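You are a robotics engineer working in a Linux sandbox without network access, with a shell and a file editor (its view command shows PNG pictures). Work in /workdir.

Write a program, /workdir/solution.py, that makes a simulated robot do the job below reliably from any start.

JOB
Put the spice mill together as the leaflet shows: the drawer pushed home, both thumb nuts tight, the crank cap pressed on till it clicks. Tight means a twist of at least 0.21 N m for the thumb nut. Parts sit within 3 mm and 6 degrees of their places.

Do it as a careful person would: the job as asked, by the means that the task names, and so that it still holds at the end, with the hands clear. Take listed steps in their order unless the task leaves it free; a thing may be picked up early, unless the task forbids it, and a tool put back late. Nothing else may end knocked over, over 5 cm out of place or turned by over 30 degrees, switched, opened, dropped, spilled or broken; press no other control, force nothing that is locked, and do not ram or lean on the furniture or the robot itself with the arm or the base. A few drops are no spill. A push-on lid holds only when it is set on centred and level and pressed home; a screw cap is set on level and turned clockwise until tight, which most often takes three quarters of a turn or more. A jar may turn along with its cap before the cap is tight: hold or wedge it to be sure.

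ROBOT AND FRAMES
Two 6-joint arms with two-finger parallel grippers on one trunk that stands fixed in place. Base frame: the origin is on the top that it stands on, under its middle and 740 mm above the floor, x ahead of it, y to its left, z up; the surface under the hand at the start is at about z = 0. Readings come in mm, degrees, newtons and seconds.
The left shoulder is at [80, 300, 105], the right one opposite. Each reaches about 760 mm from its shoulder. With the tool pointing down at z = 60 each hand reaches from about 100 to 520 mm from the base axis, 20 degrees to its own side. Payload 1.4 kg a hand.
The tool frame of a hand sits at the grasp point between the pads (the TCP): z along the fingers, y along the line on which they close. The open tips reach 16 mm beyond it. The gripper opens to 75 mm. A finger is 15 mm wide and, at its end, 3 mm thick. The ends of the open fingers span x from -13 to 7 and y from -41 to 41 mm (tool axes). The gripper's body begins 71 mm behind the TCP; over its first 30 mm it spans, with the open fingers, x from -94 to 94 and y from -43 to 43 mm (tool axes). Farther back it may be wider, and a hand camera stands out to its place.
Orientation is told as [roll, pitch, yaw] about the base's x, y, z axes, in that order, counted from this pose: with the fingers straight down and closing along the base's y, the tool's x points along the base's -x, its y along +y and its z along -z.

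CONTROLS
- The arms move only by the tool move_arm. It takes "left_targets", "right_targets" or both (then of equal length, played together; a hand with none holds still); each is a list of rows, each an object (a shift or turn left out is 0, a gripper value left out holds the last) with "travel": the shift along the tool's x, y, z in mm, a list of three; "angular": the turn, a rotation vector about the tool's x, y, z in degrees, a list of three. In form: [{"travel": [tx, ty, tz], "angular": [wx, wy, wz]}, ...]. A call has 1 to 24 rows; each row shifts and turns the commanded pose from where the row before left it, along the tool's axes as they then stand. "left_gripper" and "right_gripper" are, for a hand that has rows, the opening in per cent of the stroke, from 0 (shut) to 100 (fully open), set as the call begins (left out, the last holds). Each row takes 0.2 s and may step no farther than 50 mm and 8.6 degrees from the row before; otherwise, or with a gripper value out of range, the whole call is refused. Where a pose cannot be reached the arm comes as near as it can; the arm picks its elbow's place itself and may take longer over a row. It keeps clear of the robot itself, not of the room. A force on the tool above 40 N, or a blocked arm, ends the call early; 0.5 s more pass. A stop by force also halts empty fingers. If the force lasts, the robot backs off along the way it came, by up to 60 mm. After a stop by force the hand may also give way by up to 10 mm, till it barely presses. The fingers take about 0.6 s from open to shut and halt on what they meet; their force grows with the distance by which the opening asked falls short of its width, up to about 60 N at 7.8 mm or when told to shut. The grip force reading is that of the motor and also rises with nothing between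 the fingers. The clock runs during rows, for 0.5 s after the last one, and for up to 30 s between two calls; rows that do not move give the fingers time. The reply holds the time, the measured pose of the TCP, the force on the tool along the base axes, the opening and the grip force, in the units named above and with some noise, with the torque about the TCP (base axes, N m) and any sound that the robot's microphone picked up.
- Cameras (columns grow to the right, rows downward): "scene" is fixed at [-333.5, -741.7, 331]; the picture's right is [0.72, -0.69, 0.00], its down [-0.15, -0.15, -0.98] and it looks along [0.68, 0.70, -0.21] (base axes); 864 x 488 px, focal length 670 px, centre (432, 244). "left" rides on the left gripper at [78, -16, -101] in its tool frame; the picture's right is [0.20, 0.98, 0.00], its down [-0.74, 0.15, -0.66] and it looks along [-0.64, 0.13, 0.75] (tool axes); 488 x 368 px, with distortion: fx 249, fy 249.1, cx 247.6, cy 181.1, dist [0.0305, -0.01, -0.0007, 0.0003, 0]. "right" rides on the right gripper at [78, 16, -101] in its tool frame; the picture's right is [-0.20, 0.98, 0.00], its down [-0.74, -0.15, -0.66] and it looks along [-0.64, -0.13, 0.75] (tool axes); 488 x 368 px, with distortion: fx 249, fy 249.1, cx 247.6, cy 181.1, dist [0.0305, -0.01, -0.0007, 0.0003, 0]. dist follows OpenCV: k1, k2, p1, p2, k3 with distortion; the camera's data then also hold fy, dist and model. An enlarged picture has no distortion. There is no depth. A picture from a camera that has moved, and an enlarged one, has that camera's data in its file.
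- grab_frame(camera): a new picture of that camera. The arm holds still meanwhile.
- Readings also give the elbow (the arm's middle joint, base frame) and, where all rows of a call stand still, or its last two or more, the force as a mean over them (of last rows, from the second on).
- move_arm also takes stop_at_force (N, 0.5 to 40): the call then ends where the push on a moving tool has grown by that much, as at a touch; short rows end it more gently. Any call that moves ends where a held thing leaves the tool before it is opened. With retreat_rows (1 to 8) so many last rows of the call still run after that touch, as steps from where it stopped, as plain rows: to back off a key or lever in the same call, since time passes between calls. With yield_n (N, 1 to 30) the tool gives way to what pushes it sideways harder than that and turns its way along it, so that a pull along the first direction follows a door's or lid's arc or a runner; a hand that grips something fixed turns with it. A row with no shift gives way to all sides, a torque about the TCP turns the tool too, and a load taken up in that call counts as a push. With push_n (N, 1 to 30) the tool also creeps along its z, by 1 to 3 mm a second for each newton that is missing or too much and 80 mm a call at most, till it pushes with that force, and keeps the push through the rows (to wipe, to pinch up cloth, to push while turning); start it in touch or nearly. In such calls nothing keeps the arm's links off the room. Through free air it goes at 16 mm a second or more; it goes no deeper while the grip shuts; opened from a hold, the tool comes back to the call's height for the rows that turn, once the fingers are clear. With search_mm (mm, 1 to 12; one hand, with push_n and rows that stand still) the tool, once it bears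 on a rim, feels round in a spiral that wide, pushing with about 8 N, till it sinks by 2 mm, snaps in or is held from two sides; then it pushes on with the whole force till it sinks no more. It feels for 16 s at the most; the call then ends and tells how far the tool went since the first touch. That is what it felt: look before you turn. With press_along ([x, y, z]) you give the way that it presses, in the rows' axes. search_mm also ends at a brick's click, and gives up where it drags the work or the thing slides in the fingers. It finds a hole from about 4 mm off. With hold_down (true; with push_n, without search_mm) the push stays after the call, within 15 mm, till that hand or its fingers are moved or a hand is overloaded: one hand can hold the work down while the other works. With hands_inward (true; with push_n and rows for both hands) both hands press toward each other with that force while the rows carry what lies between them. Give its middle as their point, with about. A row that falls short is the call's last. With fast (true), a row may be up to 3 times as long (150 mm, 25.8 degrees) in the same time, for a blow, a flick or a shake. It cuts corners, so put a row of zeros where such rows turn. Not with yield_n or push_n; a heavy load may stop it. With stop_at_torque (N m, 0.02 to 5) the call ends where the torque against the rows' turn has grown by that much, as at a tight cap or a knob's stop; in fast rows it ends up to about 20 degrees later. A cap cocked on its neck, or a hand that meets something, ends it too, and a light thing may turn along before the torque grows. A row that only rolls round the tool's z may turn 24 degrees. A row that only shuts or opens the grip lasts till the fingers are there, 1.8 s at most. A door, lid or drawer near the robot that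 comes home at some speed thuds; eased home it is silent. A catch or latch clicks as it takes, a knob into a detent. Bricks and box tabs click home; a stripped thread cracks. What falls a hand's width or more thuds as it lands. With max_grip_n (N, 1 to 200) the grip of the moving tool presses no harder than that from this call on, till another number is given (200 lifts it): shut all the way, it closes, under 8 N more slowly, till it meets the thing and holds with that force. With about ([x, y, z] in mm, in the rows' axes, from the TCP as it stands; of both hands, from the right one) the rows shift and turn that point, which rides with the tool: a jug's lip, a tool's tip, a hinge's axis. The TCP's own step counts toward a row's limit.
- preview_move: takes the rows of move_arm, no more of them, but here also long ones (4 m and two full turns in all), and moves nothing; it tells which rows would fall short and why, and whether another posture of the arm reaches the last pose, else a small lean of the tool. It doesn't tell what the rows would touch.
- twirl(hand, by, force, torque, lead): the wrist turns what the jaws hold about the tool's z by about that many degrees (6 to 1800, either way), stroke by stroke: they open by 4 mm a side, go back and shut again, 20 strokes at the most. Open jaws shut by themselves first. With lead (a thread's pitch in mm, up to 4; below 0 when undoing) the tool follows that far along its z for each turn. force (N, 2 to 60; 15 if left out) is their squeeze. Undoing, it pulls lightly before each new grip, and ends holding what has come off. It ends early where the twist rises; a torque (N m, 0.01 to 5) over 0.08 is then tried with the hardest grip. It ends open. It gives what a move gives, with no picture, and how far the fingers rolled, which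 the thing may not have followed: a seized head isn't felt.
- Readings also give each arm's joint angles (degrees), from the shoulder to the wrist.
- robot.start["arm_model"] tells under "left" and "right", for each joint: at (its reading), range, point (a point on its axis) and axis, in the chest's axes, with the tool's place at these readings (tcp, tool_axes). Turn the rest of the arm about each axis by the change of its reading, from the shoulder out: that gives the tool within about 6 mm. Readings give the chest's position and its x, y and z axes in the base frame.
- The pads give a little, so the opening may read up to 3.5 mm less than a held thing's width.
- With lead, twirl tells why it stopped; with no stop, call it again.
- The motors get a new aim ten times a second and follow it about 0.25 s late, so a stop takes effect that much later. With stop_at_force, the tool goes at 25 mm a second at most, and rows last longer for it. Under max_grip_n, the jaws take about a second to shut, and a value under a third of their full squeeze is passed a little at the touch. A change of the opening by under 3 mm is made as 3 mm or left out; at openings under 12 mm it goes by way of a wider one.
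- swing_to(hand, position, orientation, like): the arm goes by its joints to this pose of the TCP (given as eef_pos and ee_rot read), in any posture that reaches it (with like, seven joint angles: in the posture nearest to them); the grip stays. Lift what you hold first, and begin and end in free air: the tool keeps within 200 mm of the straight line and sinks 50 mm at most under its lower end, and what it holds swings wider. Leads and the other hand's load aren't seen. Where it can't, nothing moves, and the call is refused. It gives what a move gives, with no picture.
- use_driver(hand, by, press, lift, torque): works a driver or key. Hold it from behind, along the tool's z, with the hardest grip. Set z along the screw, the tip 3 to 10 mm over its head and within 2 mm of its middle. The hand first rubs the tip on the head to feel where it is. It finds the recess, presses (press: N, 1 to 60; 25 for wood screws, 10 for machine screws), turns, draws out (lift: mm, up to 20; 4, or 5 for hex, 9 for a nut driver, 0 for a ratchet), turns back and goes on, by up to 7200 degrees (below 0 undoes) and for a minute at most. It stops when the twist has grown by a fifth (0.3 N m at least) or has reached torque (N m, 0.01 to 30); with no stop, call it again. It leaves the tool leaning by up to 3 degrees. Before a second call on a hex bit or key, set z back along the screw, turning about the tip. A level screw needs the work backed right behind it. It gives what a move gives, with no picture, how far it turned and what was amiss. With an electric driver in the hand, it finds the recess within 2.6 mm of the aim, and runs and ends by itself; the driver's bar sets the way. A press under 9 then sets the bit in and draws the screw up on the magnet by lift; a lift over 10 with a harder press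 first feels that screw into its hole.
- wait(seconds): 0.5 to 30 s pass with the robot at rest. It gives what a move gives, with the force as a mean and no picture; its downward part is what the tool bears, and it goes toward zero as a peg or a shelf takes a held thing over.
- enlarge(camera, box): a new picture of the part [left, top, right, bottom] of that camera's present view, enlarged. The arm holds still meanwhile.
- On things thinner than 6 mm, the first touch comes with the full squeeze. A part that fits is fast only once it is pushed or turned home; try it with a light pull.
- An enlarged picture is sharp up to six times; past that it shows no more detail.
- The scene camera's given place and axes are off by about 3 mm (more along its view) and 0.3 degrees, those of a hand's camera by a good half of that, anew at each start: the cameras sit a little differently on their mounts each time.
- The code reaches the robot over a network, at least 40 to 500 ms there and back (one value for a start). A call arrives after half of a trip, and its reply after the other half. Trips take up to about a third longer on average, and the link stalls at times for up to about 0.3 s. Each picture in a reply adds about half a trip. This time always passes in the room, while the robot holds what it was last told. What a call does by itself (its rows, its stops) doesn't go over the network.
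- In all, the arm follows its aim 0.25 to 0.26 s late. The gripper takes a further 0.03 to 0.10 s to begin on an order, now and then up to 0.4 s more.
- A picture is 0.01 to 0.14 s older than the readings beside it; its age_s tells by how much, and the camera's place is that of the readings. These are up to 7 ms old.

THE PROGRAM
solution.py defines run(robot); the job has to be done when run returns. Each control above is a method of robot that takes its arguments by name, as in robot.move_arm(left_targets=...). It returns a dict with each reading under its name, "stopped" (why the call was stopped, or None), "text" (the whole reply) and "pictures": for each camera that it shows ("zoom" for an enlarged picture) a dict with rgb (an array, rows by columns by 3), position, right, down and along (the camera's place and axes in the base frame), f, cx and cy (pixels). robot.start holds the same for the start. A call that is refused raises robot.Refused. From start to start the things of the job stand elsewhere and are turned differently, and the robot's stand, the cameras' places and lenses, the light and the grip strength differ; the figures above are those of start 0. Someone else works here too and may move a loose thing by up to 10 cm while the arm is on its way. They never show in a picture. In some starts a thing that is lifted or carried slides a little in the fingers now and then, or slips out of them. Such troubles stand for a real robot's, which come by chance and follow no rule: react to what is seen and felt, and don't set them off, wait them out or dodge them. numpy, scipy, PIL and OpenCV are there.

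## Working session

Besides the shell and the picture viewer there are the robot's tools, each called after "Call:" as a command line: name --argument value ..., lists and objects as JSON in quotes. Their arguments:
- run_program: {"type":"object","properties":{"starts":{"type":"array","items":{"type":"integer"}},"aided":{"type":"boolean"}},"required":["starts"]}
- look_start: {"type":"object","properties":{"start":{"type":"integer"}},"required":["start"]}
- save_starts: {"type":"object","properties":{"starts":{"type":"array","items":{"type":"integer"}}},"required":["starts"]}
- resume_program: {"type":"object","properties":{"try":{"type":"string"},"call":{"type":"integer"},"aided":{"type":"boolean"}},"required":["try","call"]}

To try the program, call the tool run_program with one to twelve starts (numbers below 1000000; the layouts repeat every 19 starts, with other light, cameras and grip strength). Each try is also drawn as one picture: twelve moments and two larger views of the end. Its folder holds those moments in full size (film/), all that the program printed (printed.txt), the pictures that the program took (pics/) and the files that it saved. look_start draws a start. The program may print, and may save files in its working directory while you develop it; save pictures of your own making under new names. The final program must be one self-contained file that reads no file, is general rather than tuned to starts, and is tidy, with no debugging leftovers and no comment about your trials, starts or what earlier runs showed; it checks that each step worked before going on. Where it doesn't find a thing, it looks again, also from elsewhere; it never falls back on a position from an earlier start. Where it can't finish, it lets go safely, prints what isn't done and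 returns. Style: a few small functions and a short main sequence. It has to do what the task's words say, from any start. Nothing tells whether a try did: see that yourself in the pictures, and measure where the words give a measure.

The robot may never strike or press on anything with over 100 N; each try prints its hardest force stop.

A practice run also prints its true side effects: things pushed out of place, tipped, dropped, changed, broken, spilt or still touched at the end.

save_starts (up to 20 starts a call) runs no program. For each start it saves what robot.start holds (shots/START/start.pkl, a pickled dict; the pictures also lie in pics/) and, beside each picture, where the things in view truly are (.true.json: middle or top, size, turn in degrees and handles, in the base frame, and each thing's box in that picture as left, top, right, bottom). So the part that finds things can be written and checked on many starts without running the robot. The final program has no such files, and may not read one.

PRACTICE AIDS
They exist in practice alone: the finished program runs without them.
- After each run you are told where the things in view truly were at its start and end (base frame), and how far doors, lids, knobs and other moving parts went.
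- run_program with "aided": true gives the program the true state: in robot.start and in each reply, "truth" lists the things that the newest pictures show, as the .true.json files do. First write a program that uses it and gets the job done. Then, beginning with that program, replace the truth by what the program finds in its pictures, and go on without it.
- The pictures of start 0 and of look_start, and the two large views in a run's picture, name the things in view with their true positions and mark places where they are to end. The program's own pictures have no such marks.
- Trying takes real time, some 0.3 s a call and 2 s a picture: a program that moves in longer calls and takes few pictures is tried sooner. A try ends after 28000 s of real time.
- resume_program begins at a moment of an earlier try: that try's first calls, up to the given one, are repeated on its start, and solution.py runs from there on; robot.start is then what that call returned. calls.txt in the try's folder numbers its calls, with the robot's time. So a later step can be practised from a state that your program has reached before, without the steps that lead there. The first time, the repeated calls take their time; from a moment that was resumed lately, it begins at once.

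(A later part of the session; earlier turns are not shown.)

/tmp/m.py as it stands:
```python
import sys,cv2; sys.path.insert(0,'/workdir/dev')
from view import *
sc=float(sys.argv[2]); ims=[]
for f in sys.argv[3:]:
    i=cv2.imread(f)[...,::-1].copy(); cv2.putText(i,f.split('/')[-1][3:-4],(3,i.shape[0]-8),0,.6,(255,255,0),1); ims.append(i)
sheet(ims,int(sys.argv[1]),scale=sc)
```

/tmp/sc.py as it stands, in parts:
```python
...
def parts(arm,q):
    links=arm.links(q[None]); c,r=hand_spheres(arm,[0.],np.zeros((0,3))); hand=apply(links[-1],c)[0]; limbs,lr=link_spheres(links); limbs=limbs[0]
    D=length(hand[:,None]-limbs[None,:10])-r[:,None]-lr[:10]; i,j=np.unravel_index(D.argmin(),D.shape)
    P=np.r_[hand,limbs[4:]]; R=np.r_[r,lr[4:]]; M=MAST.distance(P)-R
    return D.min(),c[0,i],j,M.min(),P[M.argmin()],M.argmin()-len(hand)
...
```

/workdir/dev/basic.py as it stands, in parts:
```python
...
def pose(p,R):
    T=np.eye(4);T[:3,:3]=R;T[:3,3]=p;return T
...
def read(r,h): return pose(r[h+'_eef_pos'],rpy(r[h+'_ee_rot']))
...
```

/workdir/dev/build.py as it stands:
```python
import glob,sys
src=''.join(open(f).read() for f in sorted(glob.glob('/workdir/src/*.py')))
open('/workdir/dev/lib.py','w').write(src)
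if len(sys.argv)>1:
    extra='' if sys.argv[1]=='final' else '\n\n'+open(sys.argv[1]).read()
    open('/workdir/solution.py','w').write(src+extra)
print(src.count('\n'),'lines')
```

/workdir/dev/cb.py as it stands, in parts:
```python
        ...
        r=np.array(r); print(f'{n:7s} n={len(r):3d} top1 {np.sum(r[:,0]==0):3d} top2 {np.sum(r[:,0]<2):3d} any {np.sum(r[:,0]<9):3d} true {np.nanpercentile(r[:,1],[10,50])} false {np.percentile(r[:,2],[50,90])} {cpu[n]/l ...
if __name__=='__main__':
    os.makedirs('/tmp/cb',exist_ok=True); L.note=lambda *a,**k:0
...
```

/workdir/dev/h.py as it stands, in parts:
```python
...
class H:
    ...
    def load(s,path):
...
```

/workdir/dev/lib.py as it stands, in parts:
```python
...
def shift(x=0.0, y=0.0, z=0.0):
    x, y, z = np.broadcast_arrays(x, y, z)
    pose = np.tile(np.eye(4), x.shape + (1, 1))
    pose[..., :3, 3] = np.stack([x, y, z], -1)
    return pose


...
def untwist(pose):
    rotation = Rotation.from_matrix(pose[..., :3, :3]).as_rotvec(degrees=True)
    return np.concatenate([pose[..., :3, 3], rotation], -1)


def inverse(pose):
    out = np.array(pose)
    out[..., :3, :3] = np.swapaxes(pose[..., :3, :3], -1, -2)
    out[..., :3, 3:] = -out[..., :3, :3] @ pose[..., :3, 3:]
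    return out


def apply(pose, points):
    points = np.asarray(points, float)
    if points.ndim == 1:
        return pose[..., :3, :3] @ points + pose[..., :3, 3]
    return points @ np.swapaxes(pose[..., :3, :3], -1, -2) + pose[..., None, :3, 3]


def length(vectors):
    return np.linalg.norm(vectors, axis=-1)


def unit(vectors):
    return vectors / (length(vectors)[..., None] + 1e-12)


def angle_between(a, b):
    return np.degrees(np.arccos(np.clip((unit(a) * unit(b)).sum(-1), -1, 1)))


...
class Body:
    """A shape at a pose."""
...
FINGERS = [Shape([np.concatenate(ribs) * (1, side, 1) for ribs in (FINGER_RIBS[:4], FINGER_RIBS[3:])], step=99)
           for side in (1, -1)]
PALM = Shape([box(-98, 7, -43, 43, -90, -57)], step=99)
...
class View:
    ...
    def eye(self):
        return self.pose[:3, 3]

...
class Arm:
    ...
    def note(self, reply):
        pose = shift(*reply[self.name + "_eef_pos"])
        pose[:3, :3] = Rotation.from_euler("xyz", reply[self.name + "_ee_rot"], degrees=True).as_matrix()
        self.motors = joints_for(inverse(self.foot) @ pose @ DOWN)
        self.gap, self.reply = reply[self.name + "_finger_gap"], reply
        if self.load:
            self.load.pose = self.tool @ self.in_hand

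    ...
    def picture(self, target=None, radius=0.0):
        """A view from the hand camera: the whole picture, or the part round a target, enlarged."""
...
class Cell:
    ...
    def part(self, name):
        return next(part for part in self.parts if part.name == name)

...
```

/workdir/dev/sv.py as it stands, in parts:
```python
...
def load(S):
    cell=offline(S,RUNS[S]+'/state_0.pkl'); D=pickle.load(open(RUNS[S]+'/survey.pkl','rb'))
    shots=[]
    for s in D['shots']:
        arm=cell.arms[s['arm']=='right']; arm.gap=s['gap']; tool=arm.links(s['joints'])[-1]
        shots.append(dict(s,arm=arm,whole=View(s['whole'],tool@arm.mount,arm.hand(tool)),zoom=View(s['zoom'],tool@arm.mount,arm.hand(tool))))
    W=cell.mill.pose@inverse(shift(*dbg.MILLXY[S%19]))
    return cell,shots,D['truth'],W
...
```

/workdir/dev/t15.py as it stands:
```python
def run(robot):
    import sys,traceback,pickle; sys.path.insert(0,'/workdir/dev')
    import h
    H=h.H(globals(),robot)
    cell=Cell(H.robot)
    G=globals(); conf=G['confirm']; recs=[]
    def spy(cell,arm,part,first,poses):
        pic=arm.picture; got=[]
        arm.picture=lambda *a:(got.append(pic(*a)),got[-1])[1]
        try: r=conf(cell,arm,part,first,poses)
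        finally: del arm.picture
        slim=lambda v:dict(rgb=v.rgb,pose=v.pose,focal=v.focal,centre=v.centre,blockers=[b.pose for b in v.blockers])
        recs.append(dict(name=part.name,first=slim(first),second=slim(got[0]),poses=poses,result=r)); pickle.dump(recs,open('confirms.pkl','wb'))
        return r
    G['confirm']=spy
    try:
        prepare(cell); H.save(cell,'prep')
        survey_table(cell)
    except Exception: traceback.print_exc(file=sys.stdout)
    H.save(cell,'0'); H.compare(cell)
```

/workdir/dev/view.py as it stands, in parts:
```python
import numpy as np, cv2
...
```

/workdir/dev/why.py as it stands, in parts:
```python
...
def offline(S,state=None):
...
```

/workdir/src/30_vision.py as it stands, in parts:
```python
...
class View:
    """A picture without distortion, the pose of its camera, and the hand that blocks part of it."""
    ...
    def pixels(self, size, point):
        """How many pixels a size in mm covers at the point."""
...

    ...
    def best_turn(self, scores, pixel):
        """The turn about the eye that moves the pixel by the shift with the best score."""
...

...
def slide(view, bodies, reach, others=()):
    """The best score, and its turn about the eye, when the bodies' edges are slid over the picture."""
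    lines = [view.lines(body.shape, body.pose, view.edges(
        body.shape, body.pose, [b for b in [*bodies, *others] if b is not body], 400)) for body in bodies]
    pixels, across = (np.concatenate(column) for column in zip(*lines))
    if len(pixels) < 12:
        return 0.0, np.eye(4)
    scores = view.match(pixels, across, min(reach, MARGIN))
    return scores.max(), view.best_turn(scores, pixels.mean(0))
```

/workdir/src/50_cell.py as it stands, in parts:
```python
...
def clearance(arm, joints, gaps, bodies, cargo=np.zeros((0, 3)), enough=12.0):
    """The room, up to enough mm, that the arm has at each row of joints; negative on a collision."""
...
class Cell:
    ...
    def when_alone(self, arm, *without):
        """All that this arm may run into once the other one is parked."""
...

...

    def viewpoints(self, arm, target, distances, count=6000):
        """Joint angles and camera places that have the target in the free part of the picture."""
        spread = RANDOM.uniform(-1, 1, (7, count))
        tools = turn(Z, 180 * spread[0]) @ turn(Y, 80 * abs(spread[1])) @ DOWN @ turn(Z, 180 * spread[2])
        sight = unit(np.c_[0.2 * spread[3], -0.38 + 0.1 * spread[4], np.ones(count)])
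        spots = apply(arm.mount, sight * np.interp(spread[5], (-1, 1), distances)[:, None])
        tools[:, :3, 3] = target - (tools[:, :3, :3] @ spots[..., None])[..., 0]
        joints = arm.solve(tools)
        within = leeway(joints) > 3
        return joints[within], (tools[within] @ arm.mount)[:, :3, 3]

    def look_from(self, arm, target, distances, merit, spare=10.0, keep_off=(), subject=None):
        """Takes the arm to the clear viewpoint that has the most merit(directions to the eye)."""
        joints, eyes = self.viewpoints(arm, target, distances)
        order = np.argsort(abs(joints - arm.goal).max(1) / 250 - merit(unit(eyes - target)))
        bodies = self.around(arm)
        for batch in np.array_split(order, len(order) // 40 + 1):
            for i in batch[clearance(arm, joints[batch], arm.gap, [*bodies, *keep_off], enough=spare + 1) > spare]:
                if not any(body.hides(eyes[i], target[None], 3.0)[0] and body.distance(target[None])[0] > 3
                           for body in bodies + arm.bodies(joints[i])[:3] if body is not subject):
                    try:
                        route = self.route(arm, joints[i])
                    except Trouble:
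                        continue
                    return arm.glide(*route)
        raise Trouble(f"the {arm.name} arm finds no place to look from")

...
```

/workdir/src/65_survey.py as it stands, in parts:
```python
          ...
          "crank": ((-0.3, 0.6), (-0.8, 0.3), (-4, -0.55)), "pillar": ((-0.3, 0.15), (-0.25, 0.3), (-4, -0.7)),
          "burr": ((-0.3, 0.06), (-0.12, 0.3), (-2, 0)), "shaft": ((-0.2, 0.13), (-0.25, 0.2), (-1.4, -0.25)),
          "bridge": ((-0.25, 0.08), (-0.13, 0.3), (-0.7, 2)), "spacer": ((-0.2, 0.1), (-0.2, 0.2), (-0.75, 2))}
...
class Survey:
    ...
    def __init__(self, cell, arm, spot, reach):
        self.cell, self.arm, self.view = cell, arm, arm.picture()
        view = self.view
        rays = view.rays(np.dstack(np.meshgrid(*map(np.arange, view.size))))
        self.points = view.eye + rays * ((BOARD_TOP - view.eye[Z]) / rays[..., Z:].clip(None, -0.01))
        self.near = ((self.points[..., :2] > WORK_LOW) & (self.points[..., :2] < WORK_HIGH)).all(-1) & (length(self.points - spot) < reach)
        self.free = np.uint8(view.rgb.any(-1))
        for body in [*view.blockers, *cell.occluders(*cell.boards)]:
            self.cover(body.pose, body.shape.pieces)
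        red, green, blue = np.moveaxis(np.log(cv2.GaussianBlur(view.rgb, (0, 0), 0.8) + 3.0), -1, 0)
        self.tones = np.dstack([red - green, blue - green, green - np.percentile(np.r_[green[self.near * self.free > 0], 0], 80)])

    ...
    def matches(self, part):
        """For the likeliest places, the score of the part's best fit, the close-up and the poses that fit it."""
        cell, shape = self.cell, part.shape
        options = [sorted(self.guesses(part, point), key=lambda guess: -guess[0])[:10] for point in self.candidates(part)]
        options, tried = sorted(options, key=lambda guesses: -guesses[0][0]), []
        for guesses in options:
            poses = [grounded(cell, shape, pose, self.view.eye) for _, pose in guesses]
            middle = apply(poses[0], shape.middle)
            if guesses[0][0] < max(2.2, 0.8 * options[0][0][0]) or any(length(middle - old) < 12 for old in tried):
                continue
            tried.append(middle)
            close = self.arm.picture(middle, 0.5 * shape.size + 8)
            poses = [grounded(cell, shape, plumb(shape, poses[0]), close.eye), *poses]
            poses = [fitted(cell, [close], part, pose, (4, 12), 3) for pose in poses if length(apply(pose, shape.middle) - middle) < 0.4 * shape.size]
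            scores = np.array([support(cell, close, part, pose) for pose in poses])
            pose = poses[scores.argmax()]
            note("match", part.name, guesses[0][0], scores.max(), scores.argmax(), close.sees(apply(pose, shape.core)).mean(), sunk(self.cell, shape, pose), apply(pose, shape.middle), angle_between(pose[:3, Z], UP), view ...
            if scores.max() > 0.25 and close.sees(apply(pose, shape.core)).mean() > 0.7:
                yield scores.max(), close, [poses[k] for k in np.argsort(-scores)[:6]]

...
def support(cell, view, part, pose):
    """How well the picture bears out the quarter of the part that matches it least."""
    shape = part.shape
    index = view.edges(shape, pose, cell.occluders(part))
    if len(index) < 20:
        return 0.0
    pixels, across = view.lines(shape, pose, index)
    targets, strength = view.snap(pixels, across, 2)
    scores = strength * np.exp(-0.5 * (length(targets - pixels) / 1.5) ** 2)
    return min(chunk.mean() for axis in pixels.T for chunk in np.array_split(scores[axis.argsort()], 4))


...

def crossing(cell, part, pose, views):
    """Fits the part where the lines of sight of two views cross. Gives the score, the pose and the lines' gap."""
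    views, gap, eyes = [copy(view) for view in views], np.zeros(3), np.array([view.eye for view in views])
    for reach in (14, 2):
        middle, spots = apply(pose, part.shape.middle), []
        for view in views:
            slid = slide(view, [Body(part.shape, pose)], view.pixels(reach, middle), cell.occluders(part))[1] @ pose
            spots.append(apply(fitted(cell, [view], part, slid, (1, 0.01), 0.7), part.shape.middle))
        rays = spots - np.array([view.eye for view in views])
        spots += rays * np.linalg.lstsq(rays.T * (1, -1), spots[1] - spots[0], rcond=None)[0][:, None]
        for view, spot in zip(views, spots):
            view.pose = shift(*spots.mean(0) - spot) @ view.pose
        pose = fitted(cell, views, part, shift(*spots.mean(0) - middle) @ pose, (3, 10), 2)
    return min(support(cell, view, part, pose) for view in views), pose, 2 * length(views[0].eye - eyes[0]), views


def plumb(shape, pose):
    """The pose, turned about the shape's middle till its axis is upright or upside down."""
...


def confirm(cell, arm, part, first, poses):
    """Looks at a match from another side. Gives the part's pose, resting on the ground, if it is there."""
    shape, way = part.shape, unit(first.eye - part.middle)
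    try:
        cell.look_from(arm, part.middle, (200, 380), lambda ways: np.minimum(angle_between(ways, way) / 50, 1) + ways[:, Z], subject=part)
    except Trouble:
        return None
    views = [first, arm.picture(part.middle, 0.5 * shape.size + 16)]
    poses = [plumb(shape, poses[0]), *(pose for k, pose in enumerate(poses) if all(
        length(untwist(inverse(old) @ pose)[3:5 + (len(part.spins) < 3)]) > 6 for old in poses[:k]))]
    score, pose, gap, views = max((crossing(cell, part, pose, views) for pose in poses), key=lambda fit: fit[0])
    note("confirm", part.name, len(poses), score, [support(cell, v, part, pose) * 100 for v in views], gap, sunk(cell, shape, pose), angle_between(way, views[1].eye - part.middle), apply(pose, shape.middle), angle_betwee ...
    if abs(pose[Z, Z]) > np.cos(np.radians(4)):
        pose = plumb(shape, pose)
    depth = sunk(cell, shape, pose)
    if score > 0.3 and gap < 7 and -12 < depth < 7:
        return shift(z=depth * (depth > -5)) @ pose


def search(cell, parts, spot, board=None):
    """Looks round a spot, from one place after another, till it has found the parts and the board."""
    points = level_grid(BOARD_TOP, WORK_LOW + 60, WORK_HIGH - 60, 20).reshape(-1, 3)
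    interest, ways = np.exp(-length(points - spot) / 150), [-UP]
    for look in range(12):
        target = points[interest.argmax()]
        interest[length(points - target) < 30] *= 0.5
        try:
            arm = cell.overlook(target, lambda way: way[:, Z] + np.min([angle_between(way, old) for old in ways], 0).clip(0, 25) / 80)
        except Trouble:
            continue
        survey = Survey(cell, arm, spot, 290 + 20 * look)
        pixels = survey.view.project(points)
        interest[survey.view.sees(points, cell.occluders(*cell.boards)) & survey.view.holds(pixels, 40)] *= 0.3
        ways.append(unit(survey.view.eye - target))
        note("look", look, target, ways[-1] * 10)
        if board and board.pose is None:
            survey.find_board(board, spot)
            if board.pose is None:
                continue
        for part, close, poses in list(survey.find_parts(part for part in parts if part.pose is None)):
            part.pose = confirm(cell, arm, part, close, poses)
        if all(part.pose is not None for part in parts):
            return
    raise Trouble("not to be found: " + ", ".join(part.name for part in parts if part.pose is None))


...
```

```bash
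cd /workdir/runs; for s in 2 11 17; do cut -c1-140 046_start$s/notes.txt | tail -n +2 | head -22; echo; done;  cut -c1-140 046_start0/notes.txt | tail -8
```

```text
46 look 0 [355. 420. 12.] [-2.4 -1.6 9.6]
46 board 0.57 0.65
47 match drawer 4.19 0.57 4 1.00 4.04 [247.8 405.  32.1] 2.11
48 match burr 2.71 0.44 1 0.58 -1.01 [395. 534.6 32.4] 14.23
49 match burr 2.23 0.36 6 0.60 -2.82 [391.9 530.6 36.9] 15.10
50 match shaft 3.38 0.61 1 1.00 3.48 [362.6 402.9 74.5] 0.38
51 match shaft 3.10 0.23 7 0.93 -0.54 [387.4 523.2 50.2] 63.21
52 match shaft 2.90 0.20 2 1.00 1.89 [423.3 525.8 29.3] 116.65
54 confirm drawer 5 0.24 [35.4 23.9] 0.05 0.40 40.06 [247.6 404.5 34.8] 0.56
56 confirm shaft 6 0.51 [50.7 50.5] 0.52 -1.59 41.69 [361.1 402.5 79.6] 0.33
58 look 1 [355. 380. 12.] [ 1.3 -2.5 9.6]
59 match drawer 4.06 0.48 2 1.00 4.19 [246.7 404.7 31.1] 0.59
60 match bush 4.79 0.60 0 1.00 -1.55 [204.5 303.7 10.1] 0.54
61 match burr 4.55 0.36 2 1.00 0.20 [399.5 528.3 35.4] 17.74
63 confirm drawer 5 0.38 [39.9 37.6] 1.39 1.20 48.24 [248.4 404.6 33.9] 0.56
63 == saved 0 cpu 68 real 234 clock 195.90

47 look 0 [355. 360. 12.] [-3.7 -1.2 9.2]
47 board 0.55 0.47
48 match hopper 4.78 0.59 2 0.90 -1.20 [368.1 306.  37.3] 0.32
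49 match drawer 3.43 0.59 1 0.78 1.52 [320.1 437.2 34.5] 1.46
50 match bush 5.48 0.62 10 1.00 0.58 [191.4 319.9  8.8] 9.14
51 match burr 5.23 0.30 0 1.00 5.38 [483.1 439.6 28.7] 3.59
52 match shaft 2.72 0.11 2 1.00 1.57 [220.6 316.  16.8] 100.11
53 match shaft 2.52 0.30 7 1.00 -0.29 [271.6 303.  77.7] 10.23
54 match shaft 2.42 0.13 1 1.00 0.65 [220.3 374.6 30.9] 85.42
56 confirm hopper 2 0.54 [58.4 54. ] 1.15 -0.70 35.34 [368.8 306.4 36.8] 0.30
58 confirm drawer 3 0.23 [22.6 25.5] 2.46 0.92 31.06 [318.5 433.1 40.2] 10.45
58 == saved 0 cpu 51 real 192 clock 167.20

48 look 0 [355. 300. 12.] [-4. -1.1 9.1]
48 board 0.57 0.64
49 match hopper 6.51 0.68 2 1.00 -0.24 [473.6 188.4 36.4] 0.44
50 match drawer 4.16 0.66 0 0.95 1.91 [308.3 376.6 34.7] 1.60
51 match burr 4.98 0.57 1 1.00 2.35 [452.2 283.3 29.8] 1.14
52 match shaft 3.06 0.19 0 1.00 -1.48 [613.2 110.1 12.7] 95.16
53 match shaft 2.86 0.17 6 1.00 0.85 [277.7 338.3 48.9] 63.12
54 match shaft 2.72 0.29 6 1.00 -0.17 [414. 230.4 68.3] 34.19
56 confirm hopper 3 0.54 [54.1 61.7] 0.40 -0.90 44.03 [472.6 188.3 37.2] 0.65
58 confirm drawer 5 0.46 [56.5 45.6] 0.81 -0.80 34.43 [308.3 375.3 36.3] 1.05
60 confirm burr 5 0.47 [46.9 55.3] 2.05 -4.26 46.62 [450.1 282.3 35.7] 0.63
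62 confirm shaft 7 0.06 [18.8 5.8] 19.04 5.17 43.26 [409.7 267.7 39.3] 70.44
64 look 1 [375. 360. 12.] [ 0.9 -0.4 9.9]
65 match bush 4.22 0.65 2 1.00 -3.43 [194.7 234.6 12.1] 1.52
66 match shaft 3.12 0.38 6 1.00 -4.23 [348.4 133.7 26.9] 108.29
66 == saved 0 cpu 77 real 228 clock 164.20

89 match nut 3.08 0.60 6 0.63 0.15 [ 299.9 -374.1  18.9] 0.22
90 match nut 2.82 0.22 3 0.75 -0.40 [ 304. -173.7  27.7] 109.48
91 match crank 5.21 0.65 7 1.00 0.14 [ 329.8 -245.3  41.2] 1.03
92 match pillar 4.89 0.60 1 1.00 0.63 [ 399.2 -364.5  47.4] 0.59
93 match pillar 4.77 0.68 0 1.00 0.87 [ 398.3 -304.1  47.3] 1.25
94 match pillar 4.89 0.65 1 1.00 0.52 [ 399.1 -363.9  47.5] 0.45
95 match bridge 5.23 0.74 0 1.00 0.29 [ 195.4 -259.5  24.3] 2.43
95 == saved 0 cpu 122 real 346 clock 248.20
```

```bash
cd /workdir/runs; python3 /tmp/m.py 2 0.85 046_start2/fit0054* 046_start11/fit0058* 046_start2/fit0063* 046_start17/fit0062*; cp /tmp/a.png /tmp/b.png; python3 /tmp/m.py 4 0.85 046_start11/fit0047* 046_start11/fit0051* 046_start11/fit0053* 046_start17/fit0048* 046_start17/fit0066* 046_start2/fit0061* 046_start11/fit0050* 046_start0/fit0090*; python3 -c "
import cv2,numpy as np
a,b=cv2.imread('/tmp/b.png'),cv2.imread('/tmp/a.png'); w=min(a.shape[1],b.shape[1]); cv2.imwrite('/tmp/a.png',np.r_[a[:,:w],b[:,:w]])"
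```

```text
(no output)
```

View /tmp/a.png

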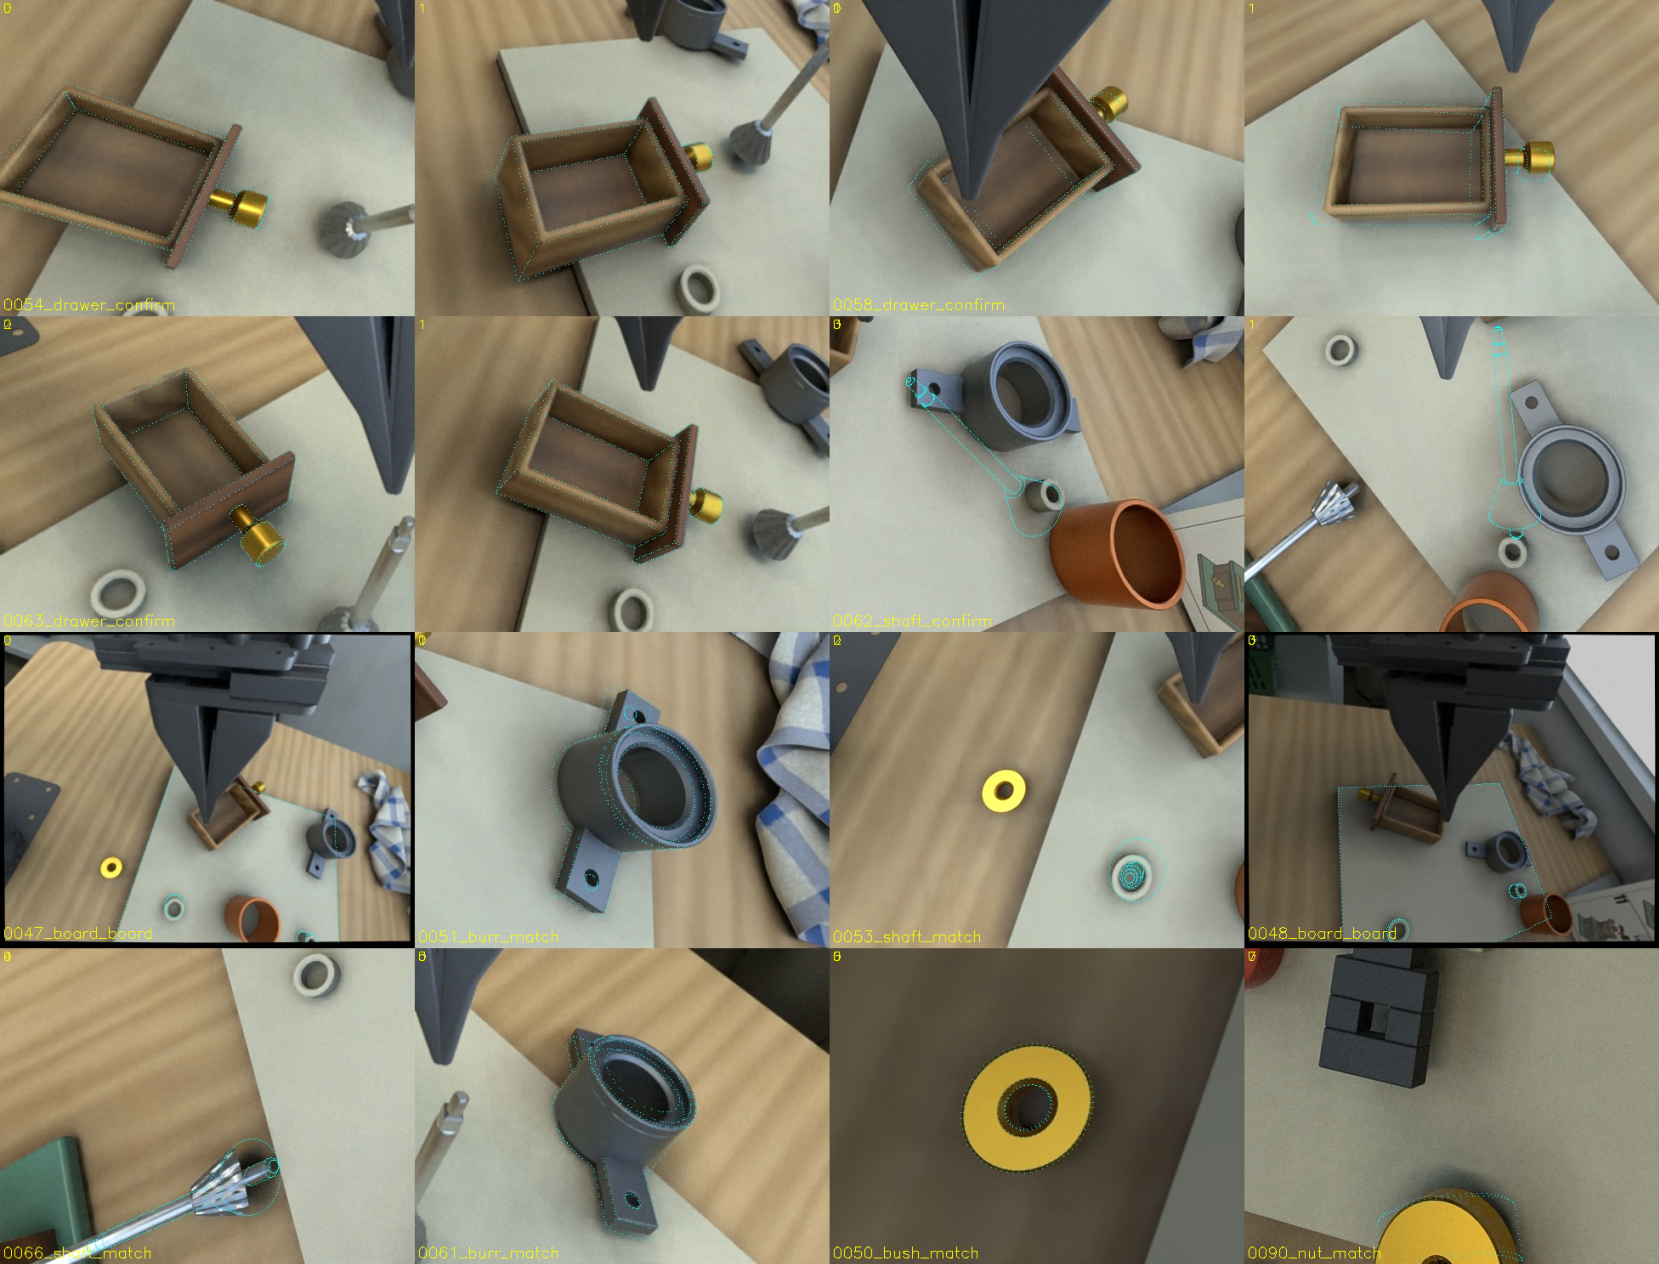

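```bash
cd /workdir && python3 - <<'E'
p='src/50_cell.py'; s=open(p).read()
s=s.replace('''    def viewpoints(self, arm, target, distances, count=6000):
        """Joint angles and camera places that have the target in the free part of the picture."""''','''    def viewpoints(self, arm, target, distances, aside, count=6000):
        """Joint angles and camera places that have the target in the free part of the picture, up to so far aside."""''')
s=s.replace("np.c_[0.2 * spread[3],","np.c_[aside * spread[3],")
s=s.replace("self.viewpoints(arm, target, distances)","self.viewpoints(arm, target, distances, 0.6 if subject else 0.2)")
open(p,'w').write(s)
E
python3 dev/build.py; cat > /tmp/vp.py <<'E'
import sys; sys.path.insert(0,'/workdir/dev')
from why import *
cell=offline(2,'/workdir/runs/046_start2/state_prep.pkl'); cell.unseen.pose=np.eye(4)
for t in ((200,300,10),(160,300,10),(130,400,10),(200,200,10),(200,450,10),(520,580,20)):
  for arm in cell.arms:
    out=[]
    for d,a in (((200,380),.2),((200,380),.6),((200,480),.6),((160,480),.75)):
        j,e=cell.viewpoints(arm,np.array(t,float),d,a); ok=clearance(arm,j,0,cell.when_alone(arm))>10 if len(j) else np.zeros(0,bool)
        w=unit(e-t)[ok]; out.append((len(j),int(ok.sum()),int(angle_between(w[:,None],w[None]).max()) if len(w) else 0))
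    print(t,arm.name,out)
E
python3 /tmp/vp.py
```

```text
1603 lines
(200, 300, 10) left [(508, 0, 0), (813, 28, 76), (499, 10, 90), (905, 24, 81)]
(200, 300, 10) right [(662, 36, 76), (710, 50, 74), (597, 76, 82), (643, 59, 80)]
(160, 300, 10) left [(281, 0, 0), (573, 10, 101), (378, 1, 0), (811, 11, 105)]
(160, 300, 10) right [(716, 39, 70), (710, 33, 89), (638, 94, 81), (664, 65, 78)]
(130, 400, 10) left [(409, 12, 65), (718, 59, 97), (448, 34, 85), (826, 55, 108)]
(130, 400, 10) right [(413, 1, 0), (466, 7, 58), (469, 46, 96), (420, 28, 63)]
(200, 200, 10) left [(718, 3, 36), (954, 41, 95), (598, 26, 73), (1055, 46, 98)]
(200, 200, 10) right [(939, 75, 86), (949, 91, 76), (784, 110, 95), (805, 120, 85)]
(200, 450, 10) left [(856, 18, 46), (1093, 90, 104), (665, 64, 106), (1025, 65, 108)]
(200, 450, 10) right [(283, 0, 0), (314, 0, 0), (327, 23, 58), (318, 9, 35)]
(520, 580, 20) left [(889, 84, 70), (868, 100, 86), (727, 150, 96), (826, 139, 99)]
(520, 580, 20) right [(1, 0, 0), (1, 0, 0), (30, 0, 0), (21, 0, 0)]
```

```bash
cd /workdir && python3 - <<'E'
p='src/65_survey.py'; s=open(p).read()
s=s.replace("(200, 380), lambda ways","(200, 420), lambda ways")
s=s.replace('"shaft": ((-0.2, 0.13), (-0.25, 0.2), (-1.4, -0.25))','"shaft": ((-0.25, 0.2), (-0.3, 0.3), (-1.4, 2))')
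s=s.replace('''        target = points[interest.argmax()]
        interest[length(points - target) < 30] *= 0.5
''','''        target = points[interest.argmax()]
        interest[length(points - target) < 30] *= 0.5
        target = target.clip((260, -600, 0), (480, 600, 99))
''')
s=s.replace('''    views = [first, arm.picture(part.middle, 0.5 * shape.size + 16)]
    poses =''','''    return weigh(cell, part, [first, arm.picture(part.middle, 0.5 * shape.size + 16)], poses)


def weigh(cell, part, views, poses):
    shape, way = part.shape, unit(views[0].eye - part.middle)
    poses =''')
open(p,'w').write(s)
p='dev/t15.py'; s=open(p).read()
s=s.replace("        recs.append(","        if got: recs.append(")
s=s.replace("poses=poses,result=r)","poses=poses,result=r,others=[q.pose for q in cell.parts],boards=[b.pose for b in cell.boards],k=cell.parts.index(part))")
open(p,'w').write(s)
E
cat > dev/cf.py <<'E'
"replays recorded confirmations"
from why import *
import glob,os
def view(d):
    v=View(dict(rgb=d['rgb'],f=d['focal'][0],fy=d['focal'][1],cx=d['centre'][0]+.5,cy=d['centre'][1]+.5),d['pose'],[Body(s,p) for s,p in zip([*FINGERS,PALM],d['blockers'])]); return v
def replay(run,names=()):
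    S=int(run.split('start')[1]); cell=offline(S,run+'/state_0.pkl'); T=pickle.load(open(run+'/truth.pkl','rb')); Wi=inverse(cell.mill.pose@inverse(shift(*dbg.MILLXY[S%19])))
    for r in pickle.load(open(run+'/confirms.pkl','rb')):
        if names and r['name'] not in names: continue
        p=cell.part(r['name']); keep=[q.pose for q in cell.parts]
        for q in cell.parts:
            if q.name==p.name: q.pose=None
        p.pose=r['poses'][0]; log=[]; L.note=lambda *a,**k:log.append(a); t0=time.process_time()
        weigh(cell,p,[view(r['first']),view(r['second'])],r['poses']); a=log[-1]
        m=apply(Wi,a[8]); t=min([t for t in T if truth.NAMES.get(t['name'])==p.name],key=lambda t:length(m-t['centre']))
        yield S,p.name,a[3],a[5],a[6],m-t['centre'],a[9],t['tilt'],time.process_time()-t0
        for q,k in zip(cell.parts,keep): q.pose=k
if __name__=='__main__':
    for run in sorted(glob.glob(f'/workdir/runs/{sys.argv[1]}_start*')):
        if os.path.exists(run+'/truth.pkl'):
            for S,n,sc,gap,sunk,e,tilt,tt,dt in replay(run,sys.argv[2:]): print(S,n,f'{sc:.2f} gap {gap:.1f} sunk {sunk:.1f}',e.round(0),f'tilt {tilt:.0f}/{tt} {dt:.0f}s')
E
python3 dev/build.py; cd dev; export OMP_NUM_THREADS=1; python3 cf.py '04[56]' drawer burr shaft > /tmp/o1.txt; cd ..; python3 - <<'E'
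p='src/30_vision.py'; s=open(p).read()
s=s.replace("    return scores.max(), view.best_turn(scores, pixels.mean(0))","    return scores.max(), view.best_turn(cv2.GaussianBlur(scores, (0, 0), 0.3 + reach / 15), pixels.mean(0))")
open(p,'w').write(s)
E
python3 dev/build.py; cd dev; python3 cf.py '04[56]' drawer burr shaft > /tmp/o2.txt; paste /tmp/o1.txt /tmp/o2.txt
```

```text
1608 lines
1608 lines
8 drawer 0.51 gap 0.5 sunk 2.6 [-1.  0. -1.] tilt 2/0 5s	8 drawer 0.50 gap 1.3 sunk 2.1 [-1.  0. -1.] tilt 1/0 5s
8 shaft 0.51 gap 2.2 sunk 1.6 [ 1. -0. -2.] tilt 0/0 4s	8 shaft 0.51 gap 2.2 sunk 1.6 [ 1. -0. -2.] tilt 0/0 4s
8 burr 0.48 gap 0.7 sunk -1.5 [ 1. -1.  2.] tilt 18/18 5s	8 burr 0.48 gap 0.7 sunk -1.5 [ 1. -1.  2.] tilt 18/18 5s
0 burr 0.38 gap 5.5 sunk 9.5 [-2. -1. -4.] tilt 7/0 5s	0 burr 0.38 gap 5.6 sunk 9.3 [-2. -1. -4.] tilt 7/0 5s
0 shaft 0.51 gap 2.8 sunk -1.7 [-1. -0.  2.] tilt 0/0 3s	0 shaft 0.51 gap 2.8 sunk -1.7 [-1. -0.  2.] tilt 0/0 3s
0 burr 0.52 gap 1.1 sunk -1.2 [-2. -2.  2.] tilt 0/0 5s	0 burr 0.54 gap 1.1 sunk -1.3 [-2. -2.  2.] tilt 0/0 5s
0 drawer 0.43 gap 2.1 sunk 4.7 [ 0. -4. -2.] tilt 3/0 5s	0 drawer 0.50 gap 2.4 sunk 3.9 [-0. -4. -2.] tilt 2/0 5s
11 drawer 0.23 gap 2.5 sunk 0.9 [-2. -3.  5.] tilt 10/0 2s	11 drawer 0.22 gap 0.4 sunk 1.1 [-1.  0. -0.] tilt 1/0 2s
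17 drawer 0.46 gap 0.8 sunk -0.8 [ 3. -2.  1.] tilt 1/0 4s	17 drawer 0.46 gap 1.2 sunk -0.1 [ 3. -2.  1.] tilt 1/0 3s
17 burr 0.47 gap 2.1 sunk -4.3 [ 1. -3.  5.] tilt 1/0 4s	17 burr 0.47 gap 2.1 sunk -4.3 [ 1. -3.  5.] tilt 1/0 4s
17 shaft 0.06 gap 19.0 sunk 5.2 [ 62. 147.  -3.] tilt 70/56 6s	17 shaft 0.06 gap 19.1 sunk 5.2 [ 62. 147.  -3.] tilt 70/56 6s
2 drawer 0.24 gap 0.0 sunk 0.4 [-1. -1. -0.] tilt 1/0 4s	2 drawer 0.24 gap 0.6 sunk 13.3 [-1.  1. -5.] tilt 12/0 4s
2 shaft 0.51 gap 0.5 sunk -1.6 [-2. -2.  2.] tilt 0/0 5s	2 shaft 0.51 gap 0.6 sunk -1.6 [-2. -2.  2.] tilt 0/0 4s
2 drawer 0.38 gap 1.4 sunk 1.2 [ 0. -1. -1.] tilt 1/0 4s	2 drawer 0.38 gap 1.4 sunk 1.2 [-0. -1. -1.] tilt 1/0 3s
```

```bash
cd /workdir && python3 - <<'E'
p='src/65_survey.py'; s=open(p).read()
s=s.replace('''    """How well the picture bears out the quarter of the part that matches it least."""''','''    """How well the picture bears out the part, and the quarter of it that matches least."""''')
s=s.replace("    return min(chunk.mean() for axis in pixels.T for chunk in np.array_split(scores[axis.argsort()], 4))",
"    return np.sqrt(scores.mean() * min(chunk.mean() for axis in pixels.T for chunk in np.array_split(scores[axis.argsort()], 4)))")
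s=s.replace("def crossing(cell, part, pose, views):","def crossing(cell, part, pose, views, lean):")
s=s.replace("@ pose, (3, 10), 2)","@ pose, (3, 3, 3, lean, lean, 10), 2)")
i=s.index("    poses = [plumb(shape, poses[0]), *(pose for k"); j=s.index('    note("confirm"')
s=s[:i]+'''    poses = [pose for k, pose in enumerate(poses) if all(
        length(untwist(inverse(old) @ pose)[3:5 + (len(part.spins) < 3)]) > 6 for old in poses[:k])]
    fits = [crossing(cell, part, plumb(shape, poses[0]), views, 0.01), *(crossing(cell, part, pose, views, 10) for pose in poses)]
    score, pose, gap, views = max(fits, key=lambda fit: fit[0] + 0.04 * (fit is fits[0]) - abs(sunk(cell, shape, fit[1])) / 100)
'''+s[j:]
s=s.replace("if scores.max() > 0.25 and","if scores.max() > 0.3 and").replace("if score > 0.3 and gap < 7 and -12 < depth < 7","if score > 0.28 and gap < 7 and -12 < depth < 7")
open(p,'w').write(s)
E
python3 dev/build.py; cd dev; export OMP_NUM_THREADS=1; (python3 cf.py '046' > /tmp/o1.txt &); python3 cf.py '045' > /tmp/o2.txt; sleep 30; cat /tmp/o1.txt /tmp/o2.txt | paste - -
```

```text
1609 lines
0 hopper 0.56 gap 0.1 sunk 0.3 [-1.  1. -0.] tilt 0/0 2s	0 bush 0.67 gap 0.3 sunk -0.1 [-0.  0. -1.] tilt 0/0 1s
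0 burr 0.45 gap 2.8 sunk 0.3 [-1. -1. -0.] tilt 0/0 5s	0 shaft 0.59 gap 2.8 sunk -1.7 [-1. -0.  2.] tilt 0/0 3s
0 burr 0.55 gap 1.2 sunk -1.6 [-2. -2.  2.] tilt 0/0 5s	0 drawer 0.55 gap 2.4 sunk 3.9 [-0. -4. -2.] tilt 2/0 5s
11 hopper 0.57 gap 1.2 sunk -0.8 [-0.  0.  1.] tilt 0/0 1s	11 drawer 0.32 gap 0.1 sunk 0.0 [-1.  0. -0.] tilt 0/0 2s
17 hopper 0.63 gap 0.4 sunk -0.9 [ 1. -3.  1.] tilt 1/0 2s	17 drawer 0.55 gap 0.8 sunk -1.5 [ 3. -2.  1.] tilt 0/0 3s
17 burr 0.52 gap 1.9 sunk -4.8 [ 1. -3.  5.] tilt 0/0 4s	17 shaft 0.09 gap 5.0 sunk -1.9 [ 67. 102.  20.] tilt 45/56 6s
2 drawer 0.35 gap 0.4 sunk 0.3 [-1. -1. -0.] tilt 0/0 4s	2 shaft 0.50 gap 0.6 sunk -1.3 [-2. -2.  1.] tilt 0/0 5s
2 drawer 0.47 gap 1.3 sunk 0.5 [-0. -1. -1.] tilt 0/0 4s	8 hopper 0.64 gap 0.2 sunk -1.2 [-0. -1.  1.] tilt 0/0 5s
8 drawer 0.50 gap 1.1 sunk 0.3 [-1.  0. -1.] tilt 0/0 5s	8 shaft 0.60 gap 2.1 sunk 1.0 [ 1. -0. -1.] tilt 0/0 4s
8 burr 0.53 gap 0.7 sunk -1.5 [ 1. -1.  2.] tilt 18/18 5s	8 bush 0.60 gap 0.7 sunk -1.4 [1. 1. 1.] tilt 180/180 4s
8 ring 0.56 gap 2.0 sunk -1.5 [2. 1. 1.] tilt 0/0 2s	8 cap 0.51 gap 0.5 sunk 0.4 [ 1.  1. -1.] tilt 0/0 4s
8 nut 0.66 gap 0.4 sunk -1.6 [1. 1. 2.] tilt 0/0 2s	8 nut 0.66 gap 0.3 sunk -2.2 [1. 2. 2.] tilt 0/0 2s
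8 crank 0.63 gap 0.8 sunk -0.2 [2. 1. 0.] tilt 0/0 3s	8 pillar 0.21 gap 7.5 sunk 5.9 [ 6.  3. -6.] tilt 0/0 5s
8 pillar 0.26 gap 5.0 sunk 1.5 [ 18.  -7. -28.] tilt 86/0 4s	8 bridge 0.65 gap 0.8 sunk -0.9 [2. 1. 1.] tilt 0/0 5s
8 pillar 0.70 gap 0.1 sunk 0.9 [ 3.  1. -1.] tilt 0/0 3s	8 bridge 0.69 gap 1.3 sunk -2.0 [2. 2. 2.] tilt 0/0 2s
8 spacer 0.59 gap 1.5 sunk 0.6 [ 3.  2. -1.] tilt 0/0 4s	
```

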